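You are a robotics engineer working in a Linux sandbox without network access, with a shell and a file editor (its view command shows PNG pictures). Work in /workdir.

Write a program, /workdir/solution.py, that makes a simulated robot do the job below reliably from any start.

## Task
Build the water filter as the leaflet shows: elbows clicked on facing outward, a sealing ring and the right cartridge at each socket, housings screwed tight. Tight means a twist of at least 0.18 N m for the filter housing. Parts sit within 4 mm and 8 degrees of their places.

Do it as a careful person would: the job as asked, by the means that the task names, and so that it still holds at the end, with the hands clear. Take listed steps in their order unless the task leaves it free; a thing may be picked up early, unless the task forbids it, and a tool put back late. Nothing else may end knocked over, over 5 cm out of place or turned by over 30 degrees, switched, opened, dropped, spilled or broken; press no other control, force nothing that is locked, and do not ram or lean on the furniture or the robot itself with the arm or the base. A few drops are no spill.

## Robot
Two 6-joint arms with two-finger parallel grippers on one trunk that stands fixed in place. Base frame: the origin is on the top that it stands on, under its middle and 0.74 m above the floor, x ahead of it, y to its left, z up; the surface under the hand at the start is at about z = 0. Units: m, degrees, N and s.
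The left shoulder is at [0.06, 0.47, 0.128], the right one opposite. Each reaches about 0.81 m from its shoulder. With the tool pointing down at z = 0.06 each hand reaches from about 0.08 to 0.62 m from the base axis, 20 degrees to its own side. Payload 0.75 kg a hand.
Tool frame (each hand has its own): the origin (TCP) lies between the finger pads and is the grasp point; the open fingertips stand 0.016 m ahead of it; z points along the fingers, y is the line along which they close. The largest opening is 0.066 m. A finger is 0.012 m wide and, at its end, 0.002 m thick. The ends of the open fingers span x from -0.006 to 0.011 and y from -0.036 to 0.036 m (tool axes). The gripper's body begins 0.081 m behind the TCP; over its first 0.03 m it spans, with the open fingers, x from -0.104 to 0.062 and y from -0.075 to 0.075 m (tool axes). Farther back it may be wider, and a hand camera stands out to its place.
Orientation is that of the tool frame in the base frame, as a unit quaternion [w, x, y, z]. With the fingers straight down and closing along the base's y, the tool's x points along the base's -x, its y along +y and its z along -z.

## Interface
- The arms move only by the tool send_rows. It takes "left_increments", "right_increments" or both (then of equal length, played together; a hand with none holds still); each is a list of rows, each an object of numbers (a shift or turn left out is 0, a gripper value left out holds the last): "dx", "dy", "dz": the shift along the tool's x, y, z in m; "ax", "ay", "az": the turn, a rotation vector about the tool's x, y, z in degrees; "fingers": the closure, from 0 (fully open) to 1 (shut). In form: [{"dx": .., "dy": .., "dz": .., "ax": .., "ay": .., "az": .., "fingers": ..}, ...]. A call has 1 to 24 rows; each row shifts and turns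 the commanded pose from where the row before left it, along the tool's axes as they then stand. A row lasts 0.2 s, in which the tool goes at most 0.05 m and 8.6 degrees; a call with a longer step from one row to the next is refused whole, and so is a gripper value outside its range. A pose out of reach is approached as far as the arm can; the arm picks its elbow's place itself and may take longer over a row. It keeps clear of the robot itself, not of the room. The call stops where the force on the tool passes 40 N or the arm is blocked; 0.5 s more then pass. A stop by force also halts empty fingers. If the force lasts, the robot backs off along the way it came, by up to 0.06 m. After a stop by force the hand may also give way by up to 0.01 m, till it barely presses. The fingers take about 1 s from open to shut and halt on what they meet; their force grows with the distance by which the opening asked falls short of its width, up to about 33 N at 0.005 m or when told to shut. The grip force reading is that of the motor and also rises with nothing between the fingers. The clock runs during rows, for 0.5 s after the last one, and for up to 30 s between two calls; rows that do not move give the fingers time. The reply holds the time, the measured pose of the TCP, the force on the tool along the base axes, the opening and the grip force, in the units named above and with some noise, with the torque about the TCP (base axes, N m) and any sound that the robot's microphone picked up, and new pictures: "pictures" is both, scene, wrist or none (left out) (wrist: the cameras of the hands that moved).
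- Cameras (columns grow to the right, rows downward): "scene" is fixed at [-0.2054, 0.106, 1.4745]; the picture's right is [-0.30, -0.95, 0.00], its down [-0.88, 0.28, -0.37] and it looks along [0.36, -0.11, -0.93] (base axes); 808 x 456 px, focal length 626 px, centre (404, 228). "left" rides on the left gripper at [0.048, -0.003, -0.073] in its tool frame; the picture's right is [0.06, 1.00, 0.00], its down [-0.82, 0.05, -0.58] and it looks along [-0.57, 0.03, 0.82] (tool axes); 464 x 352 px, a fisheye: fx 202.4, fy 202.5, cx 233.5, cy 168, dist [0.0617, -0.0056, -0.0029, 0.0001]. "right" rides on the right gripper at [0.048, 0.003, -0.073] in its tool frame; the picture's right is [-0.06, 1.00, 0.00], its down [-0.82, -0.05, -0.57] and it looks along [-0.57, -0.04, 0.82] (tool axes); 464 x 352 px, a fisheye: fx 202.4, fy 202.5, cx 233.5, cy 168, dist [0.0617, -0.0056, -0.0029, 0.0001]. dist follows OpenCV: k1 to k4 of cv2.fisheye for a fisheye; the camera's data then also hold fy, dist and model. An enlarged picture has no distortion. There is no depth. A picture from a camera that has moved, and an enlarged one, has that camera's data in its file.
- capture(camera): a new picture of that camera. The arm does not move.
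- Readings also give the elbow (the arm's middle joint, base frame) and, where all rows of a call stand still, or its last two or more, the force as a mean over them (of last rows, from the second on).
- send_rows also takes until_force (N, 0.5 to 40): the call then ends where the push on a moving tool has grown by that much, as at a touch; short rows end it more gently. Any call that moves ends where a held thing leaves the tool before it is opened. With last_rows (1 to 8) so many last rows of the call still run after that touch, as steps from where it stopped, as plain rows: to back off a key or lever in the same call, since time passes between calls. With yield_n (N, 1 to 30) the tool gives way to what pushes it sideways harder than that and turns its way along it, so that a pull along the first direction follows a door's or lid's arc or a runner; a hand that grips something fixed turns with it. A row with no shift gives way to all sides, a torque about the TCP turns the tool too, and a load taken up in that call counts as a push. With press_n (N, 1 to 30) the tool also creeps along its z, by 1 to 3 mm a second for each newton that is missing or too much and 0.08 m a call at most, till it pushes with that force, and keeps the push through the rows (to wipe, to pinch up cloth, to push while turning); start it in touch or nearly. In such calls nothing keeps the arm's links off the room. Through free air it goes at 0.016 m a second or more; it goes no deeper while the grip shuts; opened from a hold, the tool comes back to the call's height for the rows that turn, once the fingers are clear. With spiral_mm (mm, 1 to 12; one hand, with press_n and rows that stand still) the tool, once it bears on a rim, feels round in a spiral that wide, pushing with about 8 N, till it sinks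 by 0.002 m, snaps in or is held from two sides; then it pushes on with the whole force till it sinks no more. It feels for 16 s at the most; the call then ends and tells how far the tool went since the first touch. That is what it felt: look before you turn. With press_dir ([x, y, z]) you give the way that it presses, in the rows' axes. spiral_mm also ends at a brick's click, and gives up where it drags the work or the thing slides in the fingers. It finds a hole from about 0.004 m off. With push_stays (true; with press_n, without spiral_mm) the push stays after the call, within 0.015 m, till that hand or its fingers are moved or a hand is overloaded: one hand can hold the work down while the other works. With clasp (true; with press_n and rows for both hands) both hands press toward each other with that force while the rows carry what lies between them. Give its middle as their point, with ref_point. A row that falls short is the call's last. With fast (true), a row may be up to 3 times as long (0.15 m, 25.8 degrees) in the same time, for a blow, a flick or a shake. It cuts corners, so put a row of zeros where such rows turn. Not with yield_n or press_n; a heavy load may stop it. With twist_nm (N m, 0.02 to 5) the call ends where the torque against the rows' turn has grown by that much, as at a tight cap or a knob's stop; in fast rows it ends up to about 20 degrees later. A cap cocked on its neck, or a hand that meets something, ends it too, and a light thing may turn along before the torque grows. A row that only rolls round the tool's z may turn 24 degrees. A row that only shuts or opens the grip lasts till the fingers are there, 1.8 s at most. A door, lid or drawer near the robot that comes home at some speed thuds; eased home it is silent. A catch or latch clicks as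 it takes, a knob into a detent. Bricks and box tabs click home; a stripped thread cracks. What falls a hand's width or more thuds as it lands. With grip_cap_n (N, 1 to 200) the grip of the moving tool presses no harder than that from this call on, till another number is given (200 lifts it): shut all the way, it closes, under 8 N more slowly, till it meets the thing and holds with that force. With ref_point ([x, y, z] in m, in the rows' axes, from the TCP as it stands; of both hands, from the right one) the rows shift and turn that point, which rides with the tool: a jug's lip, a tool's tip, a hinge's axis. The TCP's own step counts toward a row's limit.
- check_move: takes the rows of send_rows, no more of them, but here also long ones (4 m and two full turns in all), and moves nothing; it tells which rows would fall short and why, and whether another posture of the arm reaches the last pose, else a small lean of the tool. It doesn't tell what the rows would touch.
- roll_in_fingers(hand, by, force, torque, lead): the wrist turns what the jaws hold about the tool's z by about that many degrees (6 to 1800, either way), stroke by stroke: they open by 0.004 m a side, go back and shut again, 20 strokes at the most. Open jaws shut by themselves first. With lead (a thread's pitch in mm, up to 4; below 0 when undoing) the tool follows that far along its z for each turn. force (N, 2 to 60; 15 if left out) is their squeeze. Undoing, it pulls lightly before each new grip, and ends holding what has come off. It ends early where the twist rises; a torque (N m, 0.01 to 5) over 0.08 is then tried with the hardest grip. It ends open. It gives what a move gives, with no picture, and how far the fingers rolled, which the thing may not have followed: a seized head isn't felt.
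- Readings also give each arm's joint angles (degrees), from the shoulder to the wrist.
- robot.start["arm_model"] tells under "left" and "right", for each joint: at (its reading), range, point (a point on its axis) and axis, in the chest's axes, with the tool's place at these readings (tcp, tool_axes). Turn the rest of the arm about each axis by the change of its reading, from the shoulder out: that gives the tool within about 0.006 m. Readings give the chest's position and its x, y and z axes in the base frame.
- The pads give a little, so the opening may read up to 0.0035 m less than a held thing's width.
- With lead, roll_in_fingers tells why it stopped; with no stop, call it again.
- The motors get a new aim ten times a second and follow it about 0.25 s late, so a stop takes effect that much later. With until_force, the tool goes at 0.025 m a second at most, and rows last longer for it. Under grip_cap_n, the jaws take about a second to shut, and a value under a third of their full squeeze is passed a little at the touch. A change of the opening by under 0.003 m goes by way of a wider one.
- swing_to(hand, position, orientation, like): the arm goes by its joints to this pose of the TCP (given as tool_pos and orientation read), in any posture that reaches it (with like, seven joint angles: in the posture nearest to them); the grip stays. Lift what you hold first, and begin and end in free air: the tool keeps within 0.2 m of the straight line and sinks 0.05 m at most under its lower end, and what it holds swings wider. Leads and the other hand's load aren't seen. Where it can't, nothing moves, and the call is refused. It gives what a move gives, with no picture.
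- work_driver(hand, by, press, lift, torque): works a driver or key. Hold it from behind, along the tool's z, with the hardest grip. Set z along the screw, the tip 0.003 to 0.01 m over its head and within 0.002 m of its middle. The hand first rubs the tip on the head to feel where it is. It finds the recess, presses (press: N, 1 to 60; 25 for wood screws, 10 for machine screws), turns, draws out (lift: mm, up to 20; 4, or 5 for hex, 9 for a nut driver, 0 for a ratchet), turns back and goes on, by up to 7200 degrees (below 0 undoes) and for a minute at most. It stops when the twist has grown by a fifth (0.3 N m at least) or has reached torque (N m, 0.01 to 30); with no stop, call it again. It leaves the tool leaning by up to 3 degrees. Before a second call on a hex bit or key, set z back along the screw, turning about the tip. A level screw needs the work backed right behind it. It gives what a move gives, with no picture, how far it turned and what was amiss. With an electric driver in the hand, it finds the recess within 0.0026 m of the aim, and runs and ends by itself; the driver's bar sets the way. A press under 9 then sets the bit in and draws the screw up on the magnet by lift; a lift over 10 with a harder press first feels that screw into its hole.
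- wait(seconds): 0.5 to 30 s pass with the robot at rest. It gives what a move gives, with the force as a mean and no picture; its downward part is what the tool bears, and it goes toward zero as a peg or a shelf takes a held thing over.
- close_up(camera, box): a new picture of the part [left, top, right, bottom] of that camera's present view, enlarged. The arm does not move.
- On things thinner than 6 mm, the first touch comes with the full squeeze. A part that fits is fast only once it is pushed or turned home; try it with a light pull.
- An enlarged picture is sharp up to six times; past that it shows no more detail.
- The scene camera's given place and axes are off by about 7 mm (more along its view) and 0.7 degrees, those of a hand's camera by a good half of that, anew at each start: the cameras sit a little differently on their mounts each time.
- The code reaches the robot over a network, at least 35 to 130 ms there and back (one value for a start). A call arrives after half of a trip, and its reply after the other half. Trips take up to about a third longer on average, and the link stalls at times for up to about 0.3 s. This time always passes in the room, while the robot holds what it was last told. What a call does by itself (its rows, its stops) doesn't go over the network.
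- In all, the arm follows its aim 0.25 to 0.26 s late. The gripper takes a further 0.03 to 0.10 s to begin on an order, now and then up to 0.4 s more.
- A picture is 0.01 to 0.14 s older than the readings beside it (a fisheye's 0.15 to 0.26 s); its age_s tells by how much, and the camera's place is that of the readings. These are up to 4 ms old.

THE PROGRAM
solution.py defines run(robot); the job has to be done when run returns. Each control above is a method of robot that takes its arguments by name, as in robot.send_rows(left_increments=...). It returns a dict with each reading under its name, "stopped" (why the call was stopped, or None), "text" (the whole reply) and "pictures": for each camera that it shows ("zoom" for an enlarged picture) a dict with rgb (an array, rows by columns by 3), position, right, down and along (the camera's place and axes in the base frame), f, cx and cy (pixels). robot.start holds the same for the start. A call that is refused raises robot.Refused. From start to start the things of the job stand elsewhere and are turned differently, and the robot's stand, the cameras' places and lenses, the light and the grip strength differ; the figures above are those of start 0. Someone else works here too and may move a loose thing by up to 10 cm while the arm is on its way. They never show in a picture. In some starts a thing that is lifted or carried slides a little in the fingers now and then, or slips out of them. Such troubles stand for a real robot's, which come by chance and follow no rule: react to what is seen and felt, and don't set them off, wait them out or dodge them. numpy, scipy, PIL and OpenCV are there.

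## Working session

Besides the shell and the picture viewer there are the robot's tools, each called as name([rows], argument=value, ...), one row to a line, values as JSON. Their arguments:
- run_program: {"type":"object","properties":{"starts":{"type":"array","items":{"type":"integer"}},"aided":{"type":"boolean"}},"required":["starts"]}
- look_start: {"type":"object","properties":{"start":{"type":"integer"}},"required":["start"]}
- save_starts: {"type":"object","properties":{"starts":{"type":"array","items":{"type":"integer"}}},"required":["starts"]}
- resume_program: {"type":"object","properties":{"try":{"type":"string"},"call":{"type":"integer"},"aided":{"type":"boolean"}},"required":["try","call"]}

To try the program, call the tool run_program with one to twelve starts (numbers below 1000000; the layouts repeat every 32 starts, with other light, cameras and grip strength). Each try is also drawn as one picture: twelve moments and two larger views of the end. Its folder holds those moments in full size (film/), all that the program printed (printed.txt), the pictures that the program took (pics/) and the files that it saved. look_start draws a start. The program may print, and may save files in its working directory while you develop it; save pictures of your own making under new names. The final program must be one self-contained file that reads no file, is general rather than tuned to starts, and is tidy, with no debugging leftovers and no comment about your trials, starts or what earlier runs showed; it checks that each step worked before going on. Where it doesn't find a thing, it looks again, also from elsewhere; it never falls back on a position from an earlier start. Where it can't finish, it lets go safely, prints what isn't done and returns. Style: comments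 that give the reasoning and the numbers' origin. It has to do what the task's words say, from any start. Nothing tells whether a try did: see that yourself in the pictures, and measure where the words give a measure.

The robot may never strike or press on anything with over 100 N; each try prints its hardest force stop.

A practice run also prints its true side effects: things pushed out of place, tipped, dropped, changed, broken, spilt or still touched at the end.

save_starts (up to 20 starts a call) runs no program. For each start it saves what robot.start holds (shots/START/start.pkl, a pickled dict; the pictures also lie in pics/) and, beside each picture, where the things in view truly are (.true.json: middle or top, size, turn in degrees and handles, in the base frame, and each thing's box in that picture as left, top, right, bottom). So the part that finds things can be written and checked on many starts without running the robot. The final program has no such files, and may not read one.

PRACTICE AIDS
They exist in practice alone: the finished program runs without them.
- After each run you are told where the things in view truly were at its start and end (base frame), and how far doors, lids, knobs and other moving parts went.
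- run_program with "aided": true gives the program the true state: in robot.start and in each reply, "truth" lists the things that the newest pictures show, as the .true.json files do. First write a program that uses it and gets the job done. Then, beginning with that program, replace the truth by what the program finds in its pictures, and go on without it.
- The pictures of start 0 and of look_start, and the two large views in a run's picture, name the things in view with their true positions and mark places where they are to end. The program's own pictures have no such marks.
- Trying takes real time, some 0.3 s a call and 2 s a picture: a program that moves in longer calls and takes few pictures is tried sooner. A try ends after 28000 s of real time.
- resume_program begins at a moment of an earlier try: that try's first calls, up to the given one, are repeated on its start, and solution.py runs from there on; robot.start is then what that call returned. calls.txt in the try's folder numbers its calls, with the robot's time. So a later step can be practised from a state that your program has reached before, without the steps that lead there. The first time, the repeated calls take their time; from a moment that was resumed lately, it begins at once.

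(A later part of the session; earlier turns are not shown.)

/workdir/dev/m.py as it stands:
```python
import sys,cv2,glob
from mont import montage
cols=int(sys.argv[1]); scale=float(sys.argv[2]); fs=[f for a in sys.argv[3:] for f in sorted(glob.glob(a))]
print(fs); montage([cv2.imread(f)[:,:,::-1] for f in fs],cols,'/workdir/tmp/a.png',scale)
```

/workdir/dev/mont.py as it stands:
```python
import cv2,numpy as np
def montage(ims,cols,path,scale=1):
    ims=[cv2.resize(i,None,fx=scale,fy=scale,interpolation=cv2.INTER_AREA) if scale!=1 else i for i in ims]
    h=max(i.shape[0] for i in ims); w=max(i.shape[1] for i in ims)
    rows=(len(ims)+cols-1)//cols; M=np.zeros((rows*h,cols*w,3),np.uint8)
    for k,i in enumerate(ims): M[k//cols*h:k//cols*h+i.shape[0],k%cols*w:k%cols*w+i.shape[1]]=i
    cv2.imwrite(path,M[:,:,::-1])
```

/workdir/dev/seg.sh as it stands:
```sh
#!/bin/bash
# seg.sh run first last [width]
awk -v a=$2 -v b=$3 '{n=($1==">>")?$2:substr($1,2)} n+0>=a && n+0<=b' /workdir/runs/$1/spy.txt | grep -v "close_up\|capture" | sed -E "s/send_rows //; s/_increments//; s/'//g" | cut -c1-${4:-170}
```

```bash
cd /workdir/src; cat 50_room.py 75_plan.py
```

```text
# ---------------------------------------------------------------------------
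# What is in the way, and paths round it.
# ---------------------------------------------------------------------------

# The table top that the robot is bolted to; walls rise from its far and right edges.
TABLE_X, TABLE_Y = (-0.05, 0.74), (-0.645, 0.55)
# No part is taller than a housing on a board or on its socket.
TALLEST = 0.17
# Kept from all things on the way: the soft arm cuts corners by about half of it.
MARGIN = 0.02


def balls(points, radius):
    return np.c_[points, np.broadcast_to(radius, len(points))]


# The hand behind its fingers as balls (x, y, z, radius) in the tool frame, each with some
# 6 mm to spare: the rail, the fisheye, the bracket opposite it, and the wrist.
HAND_BALLS = np.vstack([
    balls(grid((-0.024, 0.012, 3), (-0.064, 0.064, 8), (-0.09, -0.09, 1)), 0.021),
    balls(grid((0.03, 0.051, 2), (0, 0, 1), (-0.079, -0.079, 1)), 0.02),
    balls(grid((-0.098, -0.098, 1), (-0.014, 0.014, 3), (-0.11, -0.098, 2)), 0.021),
    balls(grid((-0.075, -0.05, 2), (-0.012, 0.012, 2), (-0.118, -0.118, 1)), 0.025),
    balls(grid((-0.005, -0.005, 1), (0, 0, 1), (-0.2, -0.125, 4)), 0.046)])


def finger_balls(width):
    """The fingers, which have next to nothing to spare at their tips and more farther back."""
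    rows = []
    for z, x_low, x_high, inner, outer, radius in (
            (0.0155, 0.0, 0.0075, 0.001, 0.001, 0.001), (0.008, -0.002, 0.009, 0.0015, 0.003, 0.0015),
            (0.0, -0.004, 0.01, 0.0025, 0.006, 0.0025), (-0.01, -0.006, 0.011, 0.004, 0.009, 0.004),
            (-0.022, -0.01, 0.014, 0.006, 0.014, 0.006), (-0.04, -0.02, 0.021, 0.009, 0.022, 0.009),
            (-0.06, -0.016, 0.018, 0.013, 0.02, 0.012)):
        y = width / 2 + np.array([inner, outer])
        rows.append(balls(box(np.linspace(x_low, x_high, 3), np.r_[y, -y], (z,)), radius))
    return np.vstack(rows)


OPEN_FINGERS = finger_balls(OPEN)


class Block:
    """A box, or with one half size less a cylinder about z, centred on its pose."""

    def __init__(self, T, *half):
        self.into, self.centre, self.half = inv(T), T[:3, 3], np.array(half)
        self.reach = np.linalg.norm(half)

    def distance(self, points):
        p = apply(self.into, points)
        if len(self.half) == 2:
            p = np.stack([np.hypot(p[..., 0], p[..., 1]), p[..., 2]], -1)
        beyond = np.abs(p) - self.half
        return np.linalg.norm(np.maximum(beyond, 0), axis=-1) + np.minimum(beyond.max(-1), 0)


def rod(a, b, radius):
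    return Block(pose((a + b) / 2, frame(b - a)), radius, np.linalg.norm(b - a) / 2 + radius / 2)


def blocks_at(T, cylinders):
    return [Block(T @ middle, radius, half) for middle, radius, half in cylinders]


def base_blocks(T):
    blocks = [Block(T @ pose((0, 0, SLAB[2] / 2)), *SLAB / 2)]
    blocks += [Block(T @ pose((*c, SOCKET_TOP / 2)), SOCKET_RADIUS, SOCKET_TOP / 2) for c in SOCKETS]
    return blocks + [Block(T @ pose((*c, STEM_TOP / 2)), STEM_RADIUS, STEM_TOP / 2) for c in STEMS]


def leaflet_block(T):
    lean = frame(LEAFLET_TOP)
    middle = LEAFLET_TOP / 2 + 0.045 * lean[:, 1]
    return Block(T @ pose(middle, lean), LEAFLET_HALF_WIDTH + 0.005, 0.05, np.linalg.norm(LEAFLET_TOP) / 2 + 0.005)


def segment_distance(points, a, b):
    along = b - a
    share = np.clip(((points - a) * along).sum(-1, keepdims=True) / (along * along).sum(-1, keepdims=True), 0, 1)
    return np.linalg.norm(points - a - share * along, axis=-1)


class Space:
    """The room as one arm meets it, with its fingers at a given opening and perhaps more that rides on the hand."""

    def __init__(self, arm, blocks, width, *more_balls):
        self.arm, self.blocks = arm, blocks
        self.balls = np.vstack([finger_balls(width), HAND_BALLS, *more_balls])

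    def clearance(self, q):
        """Least gap to anything, for each set of joint angles (n, 6); -1 outside the joints' ranges."""
        q = np.atleast_2d(q)
        result, valid = np.full(len(q), -1.0), np.flatnonzero(in_range(q))
        for first in range(0, len(valid), 200):
            some = valid[first:first + 200]
            result[some] = self._clearance(q[some])
        return result

    def _clearance(self, q):
        shoulder = self.arm.origin
        elbow, wrist, tool, _ = links(q, shoulder)
        hand = np.einsum("nij,kj->nki", tool[:, :3, :3], self.balls[:, :3]) + tool[:, None, :3, 3]
        limb = elbow[:, None] + np.linspace(0, 1, 7)[:, None] * (wrist - elbow)[:, None]
        points = np.concatenate([hand, limb], 1)
        radii = np.r_[self.balls[:, 3], 0.075, 0.07, 0.05, 0.05, 0.05, 0.05, 0.05]
        walls = np.minimum(TABLE_X[1] - points[..., 0], points[..., 1] - TABLE_Y[0])
        least = (np.minimum(points[..., 2], walls - 0.01) - radii).min(1)
        for block in self.blocks:
            near = np.linalg.norm(points - block.centre, axis=-1) - radii < block.reach + 0.04
            which, ball = np.nonzero(near)
            np.minimum.at(least, which, block.distance(points[near]) - radii[ball])
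        # The hand against its own arm; the balls next to the wrist belong there.
        far = np.linalg.norm(self.balls[:, :3] + HAND * Z, axis=1) > 0.085
        for a, b, radius in ((shoulder, elbow[:, None], 0.04), (elbow[:, None], wrist[:, None], 0.016)):
            least = np.minimum(least, (segment_distance(hand[:, far], a, b) - radius - self.balls[far, 3]).min(1))
        # By check_move, the robot keeps the fingers, taken as wide open, up to 0.136 m from the arm's foot.
        foot = np.einsum("nji,nj->ni", tool[:, :3, :3], shoulder * [1, 1, 0] - tool[:, :3, 3])
        stand = np.linalg.norm(foot[:, None] - OPEN_FINGERS[:, :3], axis=-1) - OPEN_FINGERS[:, 3] - 0.138
        return np.minimum(np.minimum(least, stand.min(1)), 0.04)

    def clearance_at(self, tools):
        return self.clearance(self.arm.joints_for(tools))

    def passable(self, a, b):
        """Whether the straight joint path keeps the margin, bar what its two ends themselves lack."""
        path = np.linspace(a, b, 2 + int(np.abs(b - a).max() / 1.5))
        gaps = self._clearance(path)
        way = np.r_[0, np.cumsum(np.linalg.norm(np.diff(links(path, self.arm.origin)[2][:, :3, 3], axis=0), axis=1))]
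        needed = np.minimum(MARGIN, np.minimum(gaps[0] + 0.15 * way, gaps[-1] + 0.15 * (way[-1] - way)) - 0.002)
        return bool(np.all(gaps >= needed))

    def ways_out(self, q):
        """Free postures with the hand raised or drawn back from this one."""
        tool = links(q, self.arm.origin)[2]
        inward = unit((self.arm.origin - tool[:3, 3]) * [1, 1, 0])
        moves = [up * Z + back * inward for up in (0.03, 0.07, 0.12, 0.18, 0.25) for back in (-0.03, 0, 0.05, 0.12)]
        raised = self.arm.joints_for([shifted(tool, move) for move in moves] + [backed(tool, 0.04), backed(tool, 0.09)])
        # Tipping the whole arm back at the shoulder raises the hand in any posture.
        tipped = [q - [0, a, b, 0, -c, 0] for a, b, c in ((12, 0, 6), (25, 0, 15), (35, -10, 20), (25, 20, 35))]
        options = np.vstack([raised, np.clip(tipped, LOWEST, HIGHEST)])
        return options[(self.clearance(options) > MARGIN) & (np.abs(options - q).max(1) < 100)]

    def route(self, goal):
        """Corners of a short free joint path to the goal: by way of raised postures, or else of any free ones."""
        ends = np.array([self.arm.joints, goal])
        high = np.array([[share * ends[0, 0] + (1 - share) * ends[1, 0], shoulder, 75, 0, wrist, end[5]]
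                         for share in (0, 0.5, 1) for shoulder, wrist in ((-30, 115), (-10, 80)) for end in ends])
        stops = np.vstack([ends, self.ways_out(ends[0]), self.ways_out(ends[1]), high[self.clearance(high) > MARGIN]])
        path = self.way_through(stops)
        if path is None:
            random = np.random.default_rng(0)
            strewn = np.linspace(*ends, 300) + random.normal(size=(300, 6)) * [12, 12, 20, 15, 15, 40]
            strewn = random.permutation(strewn[self.clearance(strewn) > 1.5 * MARGIN])[:70]
            path = self.way_through(np.vstack([stops, strewn]))
        if path is None:
            raise NoWay(f"the {self.arm.side} arm finds no free path")
        return path

    def way_through(self, stops):
        """The shortest free path from the first of these postures to the second, or None."""
        # Joints count by how far they move the hand; each corner costs a little as well.
        lengths = np.linalg.norm((stops[:, None] - stops) * [1, 1, 0.7, 0.3, 0.4, 0.2], axis=-1) + 3
        if self.arm.holding is None:
            # Things may have been moved since they were seen, so an empty hand would rather cross above them all.
            places = links(stops, self.arm.origin)[2][:, :3, 3]
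            low = np.maximum(TALLEST + 0.04 - places[:, 2], 0)
            lengths += 1500 * (low[:, None] + low) * np.linalg.norm((places[:, None] - places)[..., :2], axis=-1)
        checked = set()
        while True:
            path = shortest_path(lengths)
            if path is None:
                return None
            for leg in zip(path, path[1:]):
                if leg not in checked and not self.passable(*stops[list(leg)]):
                    lengths[leg] = np.inf
                    break
                checked.add(leg)
            else:
                return stops[path[1:]]


def shortest_path(lengths):
    """The stops of the shortest way from stop 0 to stop 1, or None."""
    _, before = dijkstra(lengths, indices=0, return_predecessors=True)
    path = [1]
    while before[path[0]] >= 0:
        path.insert(0, int(before[path[0]]))
    return path if path[0] == 0 else None
# ---------------------------------------------------------------------------
# Choosing arm and grip, and where to stand a part in between.
# ---------------------------------------------------------------------------

# The hand comes to a part, and leaves it, along the fingers from this far back.
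STAND_OFF = 0.055
# A part is lifted this far before it is carried, which takes it off any peg or stem.
LIFT = 0.04
# And it clears what is on the base by this much before it is lowered.
HEADROOM = 0.012
# A grip is ruled out where the hand would come nearer than this to something.
LEAST_GAP = 0.0002
# Coming down off the middle lets one finger into a narrow gap beside the part.
ASIDES = [pose(y * Y) for y in (0, 0.003, -0.003)]


def usable(part, grips):
    """The grips that keep the body of the hand off the part."""
    blocks = blocks_at(np.eye(4), part.cylinders())
    return np.array([T for T in grips
                     if all((block.distance(apply(T, HAND_BALLS[:, :3])) > HAND_BALLS[:, 3]).all() for block in blocks)])


class Move:
    """Taking a part at rest with a grip, to set it down at stage or, if that is None, to fit it."""

    def __init__(self, cost, arm=None, rest=None, grip_pose=None, lift=LIFT, stage=None):
        self.cost, self.arm, self.rest, self.grip, self.lift, self.stage = cost, arm, rest, grip_pose, lift, stage


class Planner:
    # Taking and putting each have a merit of 2 at best, so that a perfect move costs 1.5.
    MOVE_COST = 5.5

    def __init__(self, bench):
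        self.bench = bench
        # Tool poses at which something went wrong.
        self.shunned = []

    def merits(self, arm, part, rests, grips, lift, least_gap, but=()):
        """How well each grip (columns) suits the part at each resting pose (rows); -inf where it won't do.

        The hand must get there and away with open fingers, close them, and be able to rise by lift."""
        tools = (rests[:, None] @ grips).reshape(-1, 4, 4)
        closed = finger_balls(2 * part.radius)
        space = Space(arm, self.bench.blocks([part, *but]), part.opening, closed[closed[:, 2] > -0.005])
        lean = np.degrees(np.arccos(np.clip(-tools[:, 2, 2], -1, 1)))
        slant = np.degrees(np.arcsin(np.clip(tools[:, 2, 1], -1, 1)))
        # The tool's x points up where the camera is above the hand; below it, it sees more of the work.
        merit = -(lean / 50) ** 2 - (slant / 18) ** 2 - np.clip(tools[:, 2, 0], 0, 1)
        for T in self.shunned:
            alike = (np.abs(tools[:, :3, 1] @ T[:3, 1]) > 0.97) & (tools[:, :3, 2] @ T[:3, 2] > 0.93)
            merit -= 2 * (alike & (np.linalg.norm(tools[:, :3, 3] - T[:3, 3], axis=1) < 0.015))
        alive = np.flatnonzero((lean < 85) & (np.abs(slant) < 38))
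        worst, home = np.full(len(tools), np.inf), arm.joints_for(tools)
        for back, up in ((0, 0), (0, lift), (STAND_OFF, 0), (0.02, 0), (0, lift / 2)):
            q = arm.joints_for(pose((0, 0, up)) @ backed(tools[alive], back))
            gaps = np.where(np.abs(q - home[alive]).max(1) < 60, space.clearance(q), -1)
            slack = np.minimum(q - LOWEST, HIGHEST - q).min(1)
            # Gaps are known to about 2 mm, so one that is smaller may be none.
            ease = np.minimum(gaps / 0.012, 1) + np.minimum(gaps / 0.002 - 1, 0) + np.minimum(slack / 15, 1)
            worst[alive] = np.minimum(worst[alive], ease)
            alive = alive[gaps > least_gap]
        result = np.full(len(tools), -np.inf)
        result[alive] = merit[alive] + worst[alive]
        return result.reshape(len(rests), len(grips))

    def table(self, part, T, grips, lift=LIFT, least_gap=LEAST_GAP, but=()):
        """Merits by arm, by likeness of the pose, and by grip."""
        rests = part.likenesses(T)
        return np.array([self.merits(arm, part, rests, grips, lift, least_gap, but) for arm in self.bench.arms])

    def taking_merits(self, part, grips, lift=LIFT, least_gap=LEAST_GAP, but=()):
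        """Such a table for each of the ASIDES, where the part rests now."""
        return np.array([self.table(part, part.grounded(), grips @ aside, lift, least_gap, but) - 0.4 * (k > 0)
                         for k, aside in enumerate(ASIDES)])

    def blocker(self, part):
        """A loose part that had better be moved away before this one is gripped, or None."""
        def ease(part, but=()):
            return self.taking_merits(part, usable(part, part.grips() + part.makeshift_grips()), but=but).max()

        def distance(other):
            return np.linalg.norm(other.middle - part.middle)

        # A grip with a merit of 0 leans by some 50 degrees or passes within 2 mm of something.
        now = ease(part)
        if now > 0:
            return None
        loose = [other for other, _ in self.bench.placed([part]) if other.seat is None and distance(other) < 0.2]
        near = [other for other in sorted(loose, key=distance)[:4] if ease(other) > now]
        for others in (others for count in (1, 2, 3) for others in itertools.combinations(near, count)):
            if ease(part, others) > now + 2.5 * len(others):
                return others[0]
        return None

    def free_spots(self, part, room, count):
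        """Places on the bare table with this much room round them, spread out and near the part's way."""
        bench = self.bench
        places = grid((0.08, 0.62, 19), (-0.55, 0.45, 34), (0.006, 0.006, 1))
        free = np.min([block.distance(places + z * Z) for block in bench.blocks([part]) for z in (0, 0.06)], 0)
        reach = np.min([np.abs(np.linalg.norm(places - arm.shoulder, axis=1) - 0.4) for arm in bench.arms], 0)
        detour = segment_distance(places, part.middle, bench.base.pose[:3, 3])
        merit, spots = np.where(free > room, np.minimum(free - room, 0.07) - 0.3 * reach - 0.1 * detour, -np.inf), []
        while len(spots) < count and merit.max() > -np.inf:
            spots.append(places[merit.argmax()] * [1, 1, 0])
            merit[np.linalg.norm(places - spots[-1], axis=1) < 0.09] = -np.inf
        return spots

    def stages(self, part, lying):
        """Poses in which the part may be set down on the table."""
        if lying:
            attitudes = [rz(yaw) @ tipped for yaw in range(0, 360, 45) for tipped in part.lying]
            spots = self.free_spots(part, part.height / 2 + 0.035, 3)
        else:
            attitudes = [rz(yaw) for yaw in (range(0, 360, 45) if len(part.spins) == 1 else [0])]
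            spots = self.free_spots(part, part.radius + 0.03, 8 if len(attitudes) == 1 else 4)
        return [shifted(part.resting(axes), spot) for spot in spots for axes in attitudes]

    def fitting_merits(self, part, seat, grips):
        """The merits by arm and grip at the seat. A tall part's foot only shows if the camera is well off its axis."""
        cameras = grips @ self.bench.arms[0].nominal_mount[:, 3]
        blind = 3 * ramp(-np.hypot(cameras[:, 0], cameras[:, 1]), -0.045, -0.025) * (part.height > 0.05)
        goal = shifted(self.bench.base.pose @ seat, part.drop * Z)
        return self.table(part, goal, grips, part.clears + HEADROOM).max(1) - blind

    def plan(self, part, seat, direct_only=False):
        """The first move of the cheapest way to the seat or, if that is None, to some free spot.

        Poorer grips are tried if there is no such way, and at last those that may brush something."""
        move = self.plan_with(usable(part, part.grips()), part, seat, LEAST_GAP, direct_only)
        for least_gap in (LEAST_GAP, -0.003):
            if move.arm is None and not direct_only:
                move = self.plan_with(usable(part, part.grips() + part.makeshift_grips()), part, seat, least_gap, False)
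        return move

    def plan_with(self, grips, part, seat, least_gap, direct_only):
        is_over_socket = any(np.linalg.norm((part.middle - apply(self.bench.base.pose, (*socket, 0)))[:2]) < 0.03
                             for socket in SOCKETS)
        lift = max(LIFT, (part.clears + HEADROOM) * is_over_socket)
        taking = self.taking_merits(part, grips, lift, least_gap)
        if taking.max() == -np.inf:
            return Move(np.inf)
        # Stop 0 is where it rests, stop 1 its seat, and the others are places to stand it in between.
        stages, tables = [None, None], [taking.max((0, 2))]
        tables.append(np.zeros_like(tables[0]) if seat is None else self.fitting_merits(part, seat, grips))
        # More ways of setting it down are tried only while the best way so far is a poor one.
        for lying, good_enough in ((None, 3.7), (False, 8), (True, 0)):
            if lying is not None:
                more = self.stages(part, lying)
                stages += more
                tables += [self.table(part, shifted(T, part.drop * Z), grips).max(1) for T in more]
            flat = np.array(tables).reshape(len(tables), -1)
            costs = self.MOVE_COST - np.array([(row + flat).max(1) for row in flat])
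            if seat is None:
                costs[0, 1] = np.inf
            path = shortest_path(costs)
            cost = np.inf if path is None else costs[path[:-1], path[1:]].sum()
            if direct_only or cost < good_enough:
                break
        if path is None:
            return Move(cost)
        k, g = np.unravel_index((tables[0] + tables[path[1]]).argmax(), tables[0].shape)
        aside, likeness = np.unravel_index(taking[:, k, :, g].argmax(), taking[:, k, :, g].shape)
        rest = part.likenesses(part.grounded())[likeness]
        return Move(cost, self.bench.arms[k], rest, grips[g] @ ASIDES[aside], lift, stages[path[1]])

    def best_pose(self, arm, goals, lift):
        """Among poses for the held part and their likenesses, the one that suits the hand best."""
        part, poses = arm.holding, np.vstack([arm.holding.likenesses(T) for T in goals])
        # The grip is never quite the one that was planned, which the hand's model has some room for.
        # Where the fingertips stand out below the part, it may also be let go from a little higher.
        for drop in part.drop + np.array([0, 0.005, 0.01]):
            merits = self.merits(arm, part, pose(drop * Z) @ poses, inv(arm.in_hand)[None], lift, -0.004)[:, 0]
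            if merits.max() > -np.inf:
                return poses[merits.argmax()]
        raise Trouble(f"the {part.name} sits badly in the hand")
```

```bash
cd /workdir/dev; ./seg.sh 039_start59 535 585 200 | cut -c1-190; echo; ./seg.sh 039_start59 750 785 200 | grep ">>" | cut -c1-190
```

```text
>> 535 base sup 0.98 n124 [ 1.2 -3.1 -0.5]mm [-0.3 -0.1 -0.1]deg local [ 0.3 -1.4 -0.5]mm [-0.3 -0.1  0.9]deg
>> 536 see True sup 0.87 n118 [ 0.1 -3.9 -0.5]mm [ 0.2  0.6 -0. ]deg
>> 536 SEATED filter housing True
>> 536 STEP filter housing t=858.0 real=1079 cpu=107
>> 536 PLAN filter housing [ 311.  -350.7   74.8] tilt 1 cost 1.6 right lean 9 grip 10 [  2.2   0.  115. ]  1s
#537 t=865.8 {right: 13} [0.2915, -0.3619, 0.2825] F[2.4, 0.8, 2.0] M[-0.08, 0.05, -0.01] w=0.066 
>> 538 board right [ 0.1  0.3 -0.5]mm [-0.  0. -0.]deg
>> 538 around fil 0.94/0.8 [1.3 1.  0. ] fil 0.92/1.0 [0.3 0.8 0.1]
#539 t=867.0 {right: 2, grip_cap_n: 200} [0.2914, -0.362, 0.2824] F[2.3, 1.2, 1.0] M[-0.05, 0.07, -0.03] w=0.066 
#540 t=868.9 {right: 6} [0.3066, -0.3517, 0.1826] F[1.0, -0.2, 2.4] M[0.0, 0.11, 0.04] w=0.066 
>> 541 see True sup 0.96 n155 [-0.3  0.8  1.3]mm [ 0.1 -0.3  0. ]deg
#542 t=871.0 {right: 6} [0.3124, -0.346, 0.1569] F[0.9, -0.1, 0.9] M[-0.01, 0.08, -0.01] w=0.066 
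#543 t=872.0 {right: 2} [0.3114, -0.3469, 0.153] F[2.7, 0.9, 0.3] M[0.02, 0.16, 0.01] w=0.066 
>> 544 see True sup 0.91 n148 [ 0.2  0.3 -0. ]mm [ 0.1  0.1 -0. ]deg
#545 t=874.0 {right: 6} [0.3142, -0.3448, 0.1328] F[-0.7, 0.1, 2.5] M[-0.06, 0.07, 0.03] w=0.066 
#546 t=875.1 {right: 2} [0.315, -0.3443, 0.1292] F[-0.3, 1.1, 1.5] M[-0.08, 0.05, 0.01] w=0.066 
#547 t=876.8 {right: 2, grip_cap_n: 200} [0.3154, -0.3441, 0.1279] F[-0.2, 0.2, 6.9] M[-0.05, 0.17, -0.01] w=0.0537 
#548 t=878.9 {right: 7} [0.3126, -0.3447, 0.1671] F[0.4, 1.1, -3.7] M[0.06, -0.13, -0.01] w=0.0537 
>> 549 held True sup 0.84 n125 tool-in-part [0.5 0.4 1.2] [ 0.2  0.5 -0. ] w 0.0537 
#550 t=882.9 {right: 13} [0.2138, -0.0178, 0.274] F[-1.8, -6.1, -4.2] M[0.13, 0.0, 0.05] w=0.0537 
>> 551 base sup 0.97 n110 [ 0.5 -1.5  0.1]mm [-0.2 -0.  -0.1]deg local [ 0.3 -1.   0.1]mm [-0.2 -0.   0.1]deg
>> 552 held True sup 0.76 n112 tool-in-part [-0.  -0.   0.1] [-0.1  0.   0. ] w 0.0537 
#553 t=885.4 {right: 6} [0.2442, -0.0359, 0.2644] F[2.2, 7.9, 2.2] M[-0.1, 0.01, -0.02] w=0.0537 
>> 554 held True sup 0.89 n131 tool-in-part [ 0.1 -0.2 -0.2] [-0. -0.  0.] w 0.0537 
>> 555 base sup 0.95 n107 [ 0.9 -1.5 -0.1]mm [-0.1 -0.1 -0.2]deg local [ 0.7 -1.  -0.1]mm [-0.1 -0.1 -0. ]deg
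#556 t=887.7 {right: 5} [0.2462, -0.0379, 0.2524] F[3.0, 7.2, 2.5] M[-0.12, 0.05, -0.03] w=0.0537 
#557 t=889.3 {right: 5} [0.2428, -0.0374, 0.2406] F[2.1, 6.5, 2.4] M[-0.1, 0.01, 0.0] w=0.0535 
#558 t=891.0 {right: 5} [0.2451, -0.0382, 0.2278] F[2.5, 6.2, 0.6] M[-0.06, 0.01, -0.01] w=0.0535 
#559 t=892.6 {right: 5} [0.2446, -0.0373, 0.2167] F[1.9, 6.7, 1.3] M[-0.07, 0.07, -0.02] w=0.0535 
#560 t=894.2 {right: 5} [0.2438, -0.0372, 0.2057] F[2.0, 5.8, 1.3] M[-0.11, 0.01, -0.06] w=0.0535 
#561 t=895.9 {right: 5} [0.246, -0.0384, 0.1932] F[-0.9, 1.0, -0.3] M[-0.11, 0.04, 0.01] w=0.0535 
#562 t=897.5 {right: 5} [0.2436, -0.0362, 0.1798] F[-0.7, -2.4, -0.5] M[0.13, -0.02, 0.0] w=0.0535 
#563 t=899.3 {right: 5} [0.2439, -0.0376, 0.1738] F[2.8, 5.3, -0.4] M[-0.11, 0.02, -0.03] w=0.0535 
#564 t=900.5 {right: 3} [0.2448, -0.0381, 0.1715] F[2.0, 4.8, 1.0] M[-0.09, 0.07, -0.04] w=0.0535 
>> 564 lower 13 (9) [ 0.1 -0.8 12.5]mm [-0.1  0.2 -0.1]deg F [2.  4.8 1. ]
>> 565 base sup 0.98 n91 [ 0.8 -1.1 -0.3]mm [-0.1 -0.1 -0.2]deg local [ 0.4 -0.7 -0.3]mm [-0.1 -0.1 -0.1]deg
>> 567 held True sup 0.83 n35 x8 tool-in-part [-3.3 -0.1 -4.4] [-0.  27.8 -0. ] w 0.0535 foot [ 52.1 -14.7  19.4]mm [ -7.2 -26.8  -0. ]deg
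#568 t=906.2 {right: 11} [0.2536, -0.0429, 0.1672] F[-1.0, -3.4, -1.6] M[0.01, -0.3, -0.06] w=0.0533 
#569 t=907.5 {right: 3} [0.2483, -0.0403, 0.1684] F[0.3, -4.8, -2.6] M[-0.02, -0.28, -0.04] w=0.0533 
#570 t=908.5 {right: 2} [0.2473, -0.0396, 0.1689] F[5.2, 4.6, 0.1] M[-0.13, -0.2, 0.03] w=0.0533 
#571 t=909.7 {right: 3} [0.2474, -0.039, 0.1671] F[5.2, 4.5, 0.6] M[-0.21, -0.16, 0.02] w=0.0533 
#572 t=911.0 {right: 3} [0.2475, -0.0383, 0.1633] F[1.3, -1.4, 2.1] M[-0.04, -0.2, -0.04] w=0.0533 
#573 t=912.2 {right: 3} [0.2462, -0.0391, 0.1632] F[4.8, 6.0, 1.3] M[0.07, -0.2, 0.06] w=0.0533 
#574 t=913.4 {right: 3} [0.2454, -0.0388, 0.1627] F[-0.3, 0.2, 3.9] M[0.06, -0.11, 0.06] w=0.0533 
>> 574 lower 1 (4) [-2.7  1.4  2. ]mm [0.2 0.3 0.3]deg F [-0.3  0.2  3.9]
>> 576 held True sup 0.76 n32 x8 tool-in-part [ 0.5  0.4 -1.6] [-0.1 -0.9 -0. ] w 0.0533 foot [-4.7  1.2  0.4]mm [0.3 1.2 0.3]deg
#577 t=916.5 {right: 4} [0.243, -0.038, 0.1626] F[2.6, 4.2, 0.5] M[0.05, 0.01, 0.02] w=0.0533 
>> 577 lower 1 (1) [ 0.1 -0.5  0. ]mm [-0.3 -0.   0.1]deg F [2.6 4.2 0.5]
#578 t=918.1 {right: 5, press_n: 5} [0.2424, -0.039, 0.1624] F[1.7, 3.3, 6.5] M[-0.3, 0.0, 0.03] w=0.0533 
#579 t=919.4 {right: 2, grip_cap_n: 200} [0.2409, -0.0381, 0.1612] F[1.6, 3.8, 2.6] M[-0.06, 0.07, 0.02] w=0.0661 
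#580 t=921.0 {right: 5} [0.247, -0.0416, 0.174] F[-2.1, -3.7, -1.9] M[0.07, -0.05, -0.03] w=0.0661 
#581 t=923.1 {right: 7} [0.2547, -0.04, 0.2142] F[-2.9, -4.6, -2.7] M[0.07, -0.07, 0.04] w=0.0661 
>> 582 base sup 0.81 n135 [-0.1 -0.6 -0. ]mm [-0.1  0.   0. ]deg local [-0.1 -0.4 -0. ]mm [-0.1  0.   0. ]deg
>> 583 see False sup 0.12 n7 [0. 0. 0.]mm [0. 0. 0.]deg
#584 t=927.1 {right: 14} [0.1371, -0.1175, 0.2335] F[0.4, 2.8, 1.2] M[-0.08, 0.02, -0.08] w=0.0661 
>> 585 base sup 0.96 n79 [0.4 0.7 0.7]mm [ 0.1 -0.1 -0.1]deg local [0.3 0.6 0.7]mm [ 0.1 -0.1  0.1]deg

>> 752 held True sup 0.94 n125 x8 tool-in-part [ 3.7  0.  -0.5] [  0.2 -17.   -0.5] w 0.0534 foot [-384.   455.2  127.5]mm [ 69.   28.4 -39.1]deg
>> 762 lower 13 (10) [ 4.3 -0.7 12.9]mm [ 0.1 -0.1 -0.7]deg F [ 1.7 -8.7  7.3]
>> 764 held False sup 0.48 n48 x8 tool-in-part [0. 0. 0.] [0. 0. 0.] w 0.0487 foot [ 4.3 -0.7 12.9]mm [ 0.1 -0.1 -0.7]deg
>> 773 lower 1 (3) [ 0.6  0.6 11.7]mm [ 0.3 -0.4  0.3]deg F [ 2.  -9.1  6.9]
>> 775 held False sup 0.50 n35 x8 tool-in-part [0. 0. 0.] [0. 0. 0.] w 0.0486 foot [ 0.6  0.6 11.7]mm [ 0.3 -0.4  0.3]deg
>> 778 held False sup 0.55 n21 x8 tool-in-part [0. 0. 0.] [0. 0. 0.] w 0.0482 foot [ -3.3 -18.1 -29.8]mm [-3.7 -1.   0.9]deg
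>> 780 lower 1 (2) [-0.5 -1.2  0. ]mm [-0.4  0.  -0. ]deg F [ 0.2  0.4 -3.4]
>> 785 see True sup 0.82 n84 [3.8 4.5 4.6]mm [ 0.2  0.2 -0. ]deg
```

```bash
cd /workdir/runs; for r in 039_*; do grep ">> .* held " $r/spy.txt | grep " x[0-9]" | sed "s/^/$r /" | cut -c1-175; done
```

```text
039_start46 >> 342 held False sup 0.44 n54 x8 tool-in-part [0. 0. 0.] [0. 0. 0.] w 0.0101 
039_start46 >> 458 held True sup 0.82 n115 x8 tool-in-part [-4.3 -0.   3. ] [ 1.8 -6.4 -0.6] w 0.031 
039_start46 >> 461 held True sup 0.88 n122 x8 tool-in-part [ 3.6  0.1 -3.2] [-1.3  6.8  0.8] w 0.031 
039_start48 >> 903 held True sup 0.94 n145 x8 tool-in-part [-0.7  0.   0.4] [ 0.3 -1.2 -0.4] w 0.0542 foot [107.   55.  116.8]mm [-114.    75.1  -56. ]deg
039_start49 >> 656 held True sup 0.73 n53 x8 tool-in-part [ 1.   0.  -0.8] [ 0.  -1.3 -0. ] w 0.0532 foot [-0.9 -1.7 13.1]mm [-1.   1.1  0.1]deg
039_start51 >> 180 held True sup 0.95 n93 x8 tool-in-part [-7.5  0.4 11.2] [-0.3 46.8  0.2] w 0.0183 foot [ -45.  -221.5   23. ]mm [ -62.3   21.9 -154.5]deg
039_start59 >> 567 held True sup 0.83 n35 x8 tool-in-part [-3.3 -0.1 -4.4] [-0.  27.8 -0. ] w 0.0535 foot [ 52.1 -14.7  19.4]mm [ -7.2 -26.8  -0. ]deg
039_start59 >> 576 held True sup 0.76 n32 x8 tool-in-part [ 0.5  0.4 -1.6] [-0.1 -0.9 -0. ] w 0.0533 foot [-4.7  1.2  0.4]mm [0.3 1.2 0.3]deg
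039_start59 >> 752 held True sup 0.94 n125 x8 tool-in-part [ 3.7  0.  -0.5] [  0.2 -17.   -0.5] w 0.0534 foot [-384.   455.2  127.5]mm [ 69.   28.4 -39.1]deg
039_start59 >> 764 held False sup 0.48 n48 x8 tool-in-part [0. 0. 0.] [0. 0. 0.] w 0.0487 foot [ 4.3 -0.7 12.9]mm [ 0.1 -0.1 -0.7]deg
039_start59 >> 775 held False sup 0.50 n35 x8 tool-in-part [0. 0. 0.] [0. 0. 0.] w 0.0486 foot [ 0.6  0.6 11.7]mm [ 0.3 -0.4  0.3]deg
039_start59 >> 778 held False sup 0.55 n21 x8 tool-in-part [0. 0. 0.] [0. 0. 0.] w 0.0482 foot [ -3.3 -18.1 -29.8]mm [-3.7 -1.   0.9]deg
```

```bash
cd /workdir/dev; ./seg.sh 039_start59 738 790 200 | cut -c1-180; R=/workdir/runs/039_start59; python3 m.py 3 0.7 $R/o0554_held.jpg $R/o0567_held.jpg $R/o0576_held.jpg $R/o0752_held.jpg $R/o0764_held.jpg $R/o0778_held.jpg; ls $R/pics | sed -n 1,3p; ls $R/k05* $R/k07*
```

```text
#738 t=1235.8 {right: 2} [0.5478, -0.4273, 0.0534] F[-3.4, -1.1, 0.7] M[-0.04, 0.08, -0.04] w=0.0661 
>> 739 see True sup 0.91 n95 [-0.4  0.   0.1]mm [0.1 0.1 0.1]deg
#740 t=1237.8 {right: 6} [0.5562, -0.4357, 0.0357] F[-4.5, 0.0, 1.3] M[-0.01, 0.09, -0.06] w=0.0661 
#741 t=1238.8 {right: 2} [0.5565, -0.4358, 0.0328] F[-3.2, -0.3, 0.4] M[0.06, -0.03, 0.05] w=0.0661 
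#742 t=1240.6 {right: 2, grip_cap_n: 200} [0.5574, -0.4361, 0.0329] F[-1.8, -1.4, 2.6] M[-0.05, 0.09, -0.07] w=0.0534 
#743 t=1242.6 {right: 7} [0.5556, -0.4355, 0.0698] F[0.0, -0.5, -4.3] M[0.01, -0.05, 0.09] w=0.0534 
>> 744 held True sup 0.88 n66 tool-in-part [0.3 0.2 0.1] [-0.1 -0.   0.2] w 0.0534 foot [ 2.   4.5 34.7]mm [0.5 0.7 0.8]deg
#745 t=1248.9 {right: 22} [0.2403, -0.1925, 0.1432] F[0.3, -0.9, 1.0] M[-0.04, 0.07, 0.08] w=0.0534 
>> 746 base sup 0.77 n103 None 
#747 t=1252.4 {right: 10} [0.2508, -0.1848, 0.2255] F[-1.8, -1.1, -2.8] M[0.12, -0.04, 0.0] w=0.0534 
>> 748 base sup 0.84 n164 [-0.6 -0.3  0.5]mm [ 0.   0.2 -0.3]deg local [-0.4 -0.   0.5]mm [ 0.   0.2 -0.1]deg
>> 749 held True sup 1.00 n75 tool-in-part [ 0.1 -0.2 -0.1] [-0.1 -0.   0.1] w 0.0534 foot [-378.4  292.    98.6]mm [ 55.9  25.  -38.5]deg
#750 t=1255.2 {right: 9} [0.2444, -0.0501, 0.2635] F[-0.9, -3.7, -0.1] M[-0.19, 0.02, 0.08] w=0.0534 
>> 752 held True sup 0.94 n125 x8 tool-in-part [ 3.7  0.  -0.5] [  0.2 -17.   -0.5] w 0.0534 foot [-384.   455.2  127.5]mm [ 69.   28.4 -39.1]deg
#753 t=1261.2 {right: 15} [0.2415, -0.0504, 0.25] F[0.3, -2.0, 2.7] M[-0.19, -0.03, -0.06] w=0.0534 
#754 t=1262.8 {right: 5} [0.2376, -0.0512, 0.238] F[0.6, -2.7, 2.3] M[-0.21, -0.08, -0.08] w=0.0534 
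#755 t=1264.5 {right: 5} [0.239, -0.0531, 0.2267] F[-0.2, -2.3, 3.8] M[-0.14, -0.02, -0.02] w=0.0534 
#756 t=1266.1 {right: 5} [0.2388, -0.0525, 0.2158] F[-0.8, -2.7, 3.8] M[-0.16, -0.01, -0.01] w=0.0534 
#757 t=1267.7 {right: 5} [0.2394, -0.0511, 0.206] F[0.4, -4.0, 6.0] M[-0.1, 0.02, -0.01] w=0.0536 
#758 t=1269.3 {right: 5} [0.2376, -0.0518, 0.1956] F[-0.6, -5.6, 10.0] M[0.78, -0.05, -0.2] w=0.0531 
#759 t=1271.0 {right: 5} [0.2354, -0.0528, 0.1803] F[0.5, -2.7, 4.4] M[0.05, 0.04, 0.03] w=0.0499 
#760 t=1273.1 {right: 5} [0.2381, -0.0543, 0.1664] F[0.4, -5.8, 4.4] M[0.0, -0.04, -0.02] w=0.049 
#761 t=1274.8 {right: 5} [0.2404, -0.0538, 0.1601] F[0.9, -9.8, 7.1] M[-0.09, 0.04, 0.03] w=0.049 
#762 t=1276.2 {right: 4} [0.2398, -0.0533, 0.1582] F[1.7, -8.7, 7.3] M[-0.01, 0.02, -0.03] w=0.0487 
>> 762 lower 13 (10) [ 4.3 -0.7 12.9]mm [ 0.1 -0.1 -0.7]deg F [ 1.7 -8.7  7.3]
>> 764 held False sup 0.48 n48 x8 tool-in-part [0. 0. 0.] [0. 0. 0.] w 0.0487 foot [ 4.3 -0.7 12.9]mm [ 0.1 -0.1 -0.7]deg
#765 t=1279.3 {right: 2} [0.2366, -0.0544, 0.1558] F[4.8, -3.8, 0.0] M[0.16, 0.08, -0.02] w=0.0486 
#766 t=1280.3 {right: 2} [0.2351, -0.0532, 0.1568] F[3.5, -8.1, -1.8] M[-0.07, 0.02, 0.05] w=0.0486 
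#767 t=1281.4 {right: 2} [0.2347, -0.0527, 0.157] F[2.3, -8.3, -3.2] M[-0.07, -0.03, 0.0] w=0.0486 
#768 t=1282.4 {right: 2} [0.235, -0.0521, 0.1581] F[2.0, -7.0, -3.6] M[-0.21, -0.02, -0.04] w=0.0486 
#769 t=1283.5 {right: 2} [0.2347, -0.0521, 0.1584] F[1.3, -7.1, -3.3] M[-0.16, -0.07, -0.12] w=0.0486 
#770 t=1284.5 {right: 2} [0.2359, -0.0522, 0.1589] F[1.4, -6.3, -3.1] M[0.13, 0.02, 0.03] w=0.0486 
#771 t=1285.7 {right: 3} [0.236, -0.0529, 0.1588] F[1.0, -6.8, 2.2] M[0.01, 0.02, -0.12] w=0.0486 
#772 t=1287.0 {right: 3} [0.2366, -0.0521, 0.1587] F[1.1, -9.8, 5.1] M[0.05, 0.11, 0.06] w=0.0486 
#773 t=1288.2 {right: 3} [0.2356, -0.0525, 0.1569] F[2.0, -9.1, 6.9] M[0.19, 0.05, -0.01] w=0.0486 
>> 773 lower 1 (3) [ 0.6  0.6 11.7]mm [ 0.3 -0.4  0.3]deg F [ 2.  -9.1  6.9]
>> 775 held False sup 0.50 n35 x8 tool-in-part [0. 0. 0.] [0. 0. 0.] w 0.0486 foot [ 0.6  0.6 11.7]mm [ 0.3 -0.4  0.3]deg
#776 t=1297.1 {right: 4, press_n: 8, spiral_mm: 3} [0.2298, -0.0644, 0.1149] F[-1.6, -3.4, -0.3] M[-0.22, 0.01, 0.0] w=0.0482 the right tool went since the first touch: [-0.0052, -
>> 778 held False sup 0.55 n21 x8 tool-in-part [0. 0. 0.] [0. 0. 0.] w 0.0482 foot [ -3.3 -18.1 -29.8]mm [-3.7 -1.   0.9]deg
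#779 t=1300.9 {right: 7} [0.232, -0.0713, 0.1431] F[1.3, 2.5, -3.3] M[-0.08, -0.01, -0.05] w=0.0482 
#780 t=1302.1 {right: 3} [0.2315, -0.0714, 0.1446] F[0.2, 0.4, -3.4] M[0.08, 0.03, 0.03] w=0.0482 
>> 780 lower 1 (2) [-0.5 -1.2  0. ]mm [-0.4  0.  -0. ]deg F [ 0.2  0.4 -3.4]
#781 t=1303.8 {right: 5, press_n: 5} [0.234, -0.0693, 0.1423] F[0.2, -1.9, 2.3] M[-0.24, -0.04, -0.08] w=0.0482 
#782 t=1305.0 {right: 2, grip_cap_n: 200} [0.2334, -0.0695, 0.1413] F[-0.5, -1.9, 3.0] M[-0.26, -0.01, -0.06] w=0.0658 
#783 t=1306.6 {right: 5} [0.232, -0.0894, 0.1361] F[2.6, 2.7, -2.1] M[-0.08, -0.02, -0.08] w=0.0658 
#784 t=1308.7 {right: 7} [0.2322, -0.1233, 0.152] F[2.2, 2.1, -2.0] M[-0.03, 0.0, -0.12] w=0.0658 
>> 785 see True sup 0.82 n84 [3.8 4.5 4.6]mm [ 0.2  0.2 -0. ]deg
#786 t=1312.8 {right: 15} [0.367, -0.0815, 0.2254] F[-6.4, -3.4, -1.4] M[0.09, -0.04, -0.05] w=0.0658 
>> 787 base sup 0.91 n117 [-0.5  0.5  1. ]mm [0.1 0.2 0.1]deg local [-0.9  0.5  1. ]mm [ 0.1  0.2 -0. ]deg
>> 788 see True sup 0.90 n159 [-0.4  0.6  0.1]mm [0.1 0.5 0. ]deg
>> 788 SEATED filter housing True
>> 788 SCREW
>> 788 stroke right 19 lean 0
#789 t=1314.7 {right: 2, grip_cap_n: 200} [0.3672, -0.0815, 0.2254] F[-4.9, -3.7, -2.4] M[0.08, -0.03, -0.05] w=0.0658 
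#790 t=1317.3 {right: 10} [0.2409, -0.0401, 0.2129] F[3.0, 6.7, 1.3] M[-0.11, 0.05, 0.01] w=0.0658 
['/workdir/runs/039_start59/o0554_held.jpg', '/workdir/runs/039_start59/o0567_held.jpg', '/workdir/runs/039_start59/o0576_held.jpg', '/workdir/runs/039_start59/o0752_held.jpg', '/workdir/runs/039_start59/o0764_held.jpg', '/workdir/runs/039_start59/o0778_held.jpg']
000_left.json
000_left.png
000_right.json
/workdir/runs/039_start59/k0552_held.pkl
/workdir/runs/039_start59/k0576_held.pkl
/workdir/runs/039_start59/k0583_see.pkl
/workdir/runs/039_start59/k0586_see.pkl
/workdir/runs/039_start59/k0590_see.pkl
/workdir/runs/039_start59/k0705_inspect.pkl
/workdir/runs/039_start59/k0718_held.pkl
/workdir/runs/039_start59/k0746_base.pkl
/workdir/runs/039_start59/k0764_held.pkl
/workdir/runs/039_start59/k0775_held.pkl
/workdir/runs/039_start59/k0778_held.pkl
/workdir/runs/039_start59/k0791_see.pkl
```

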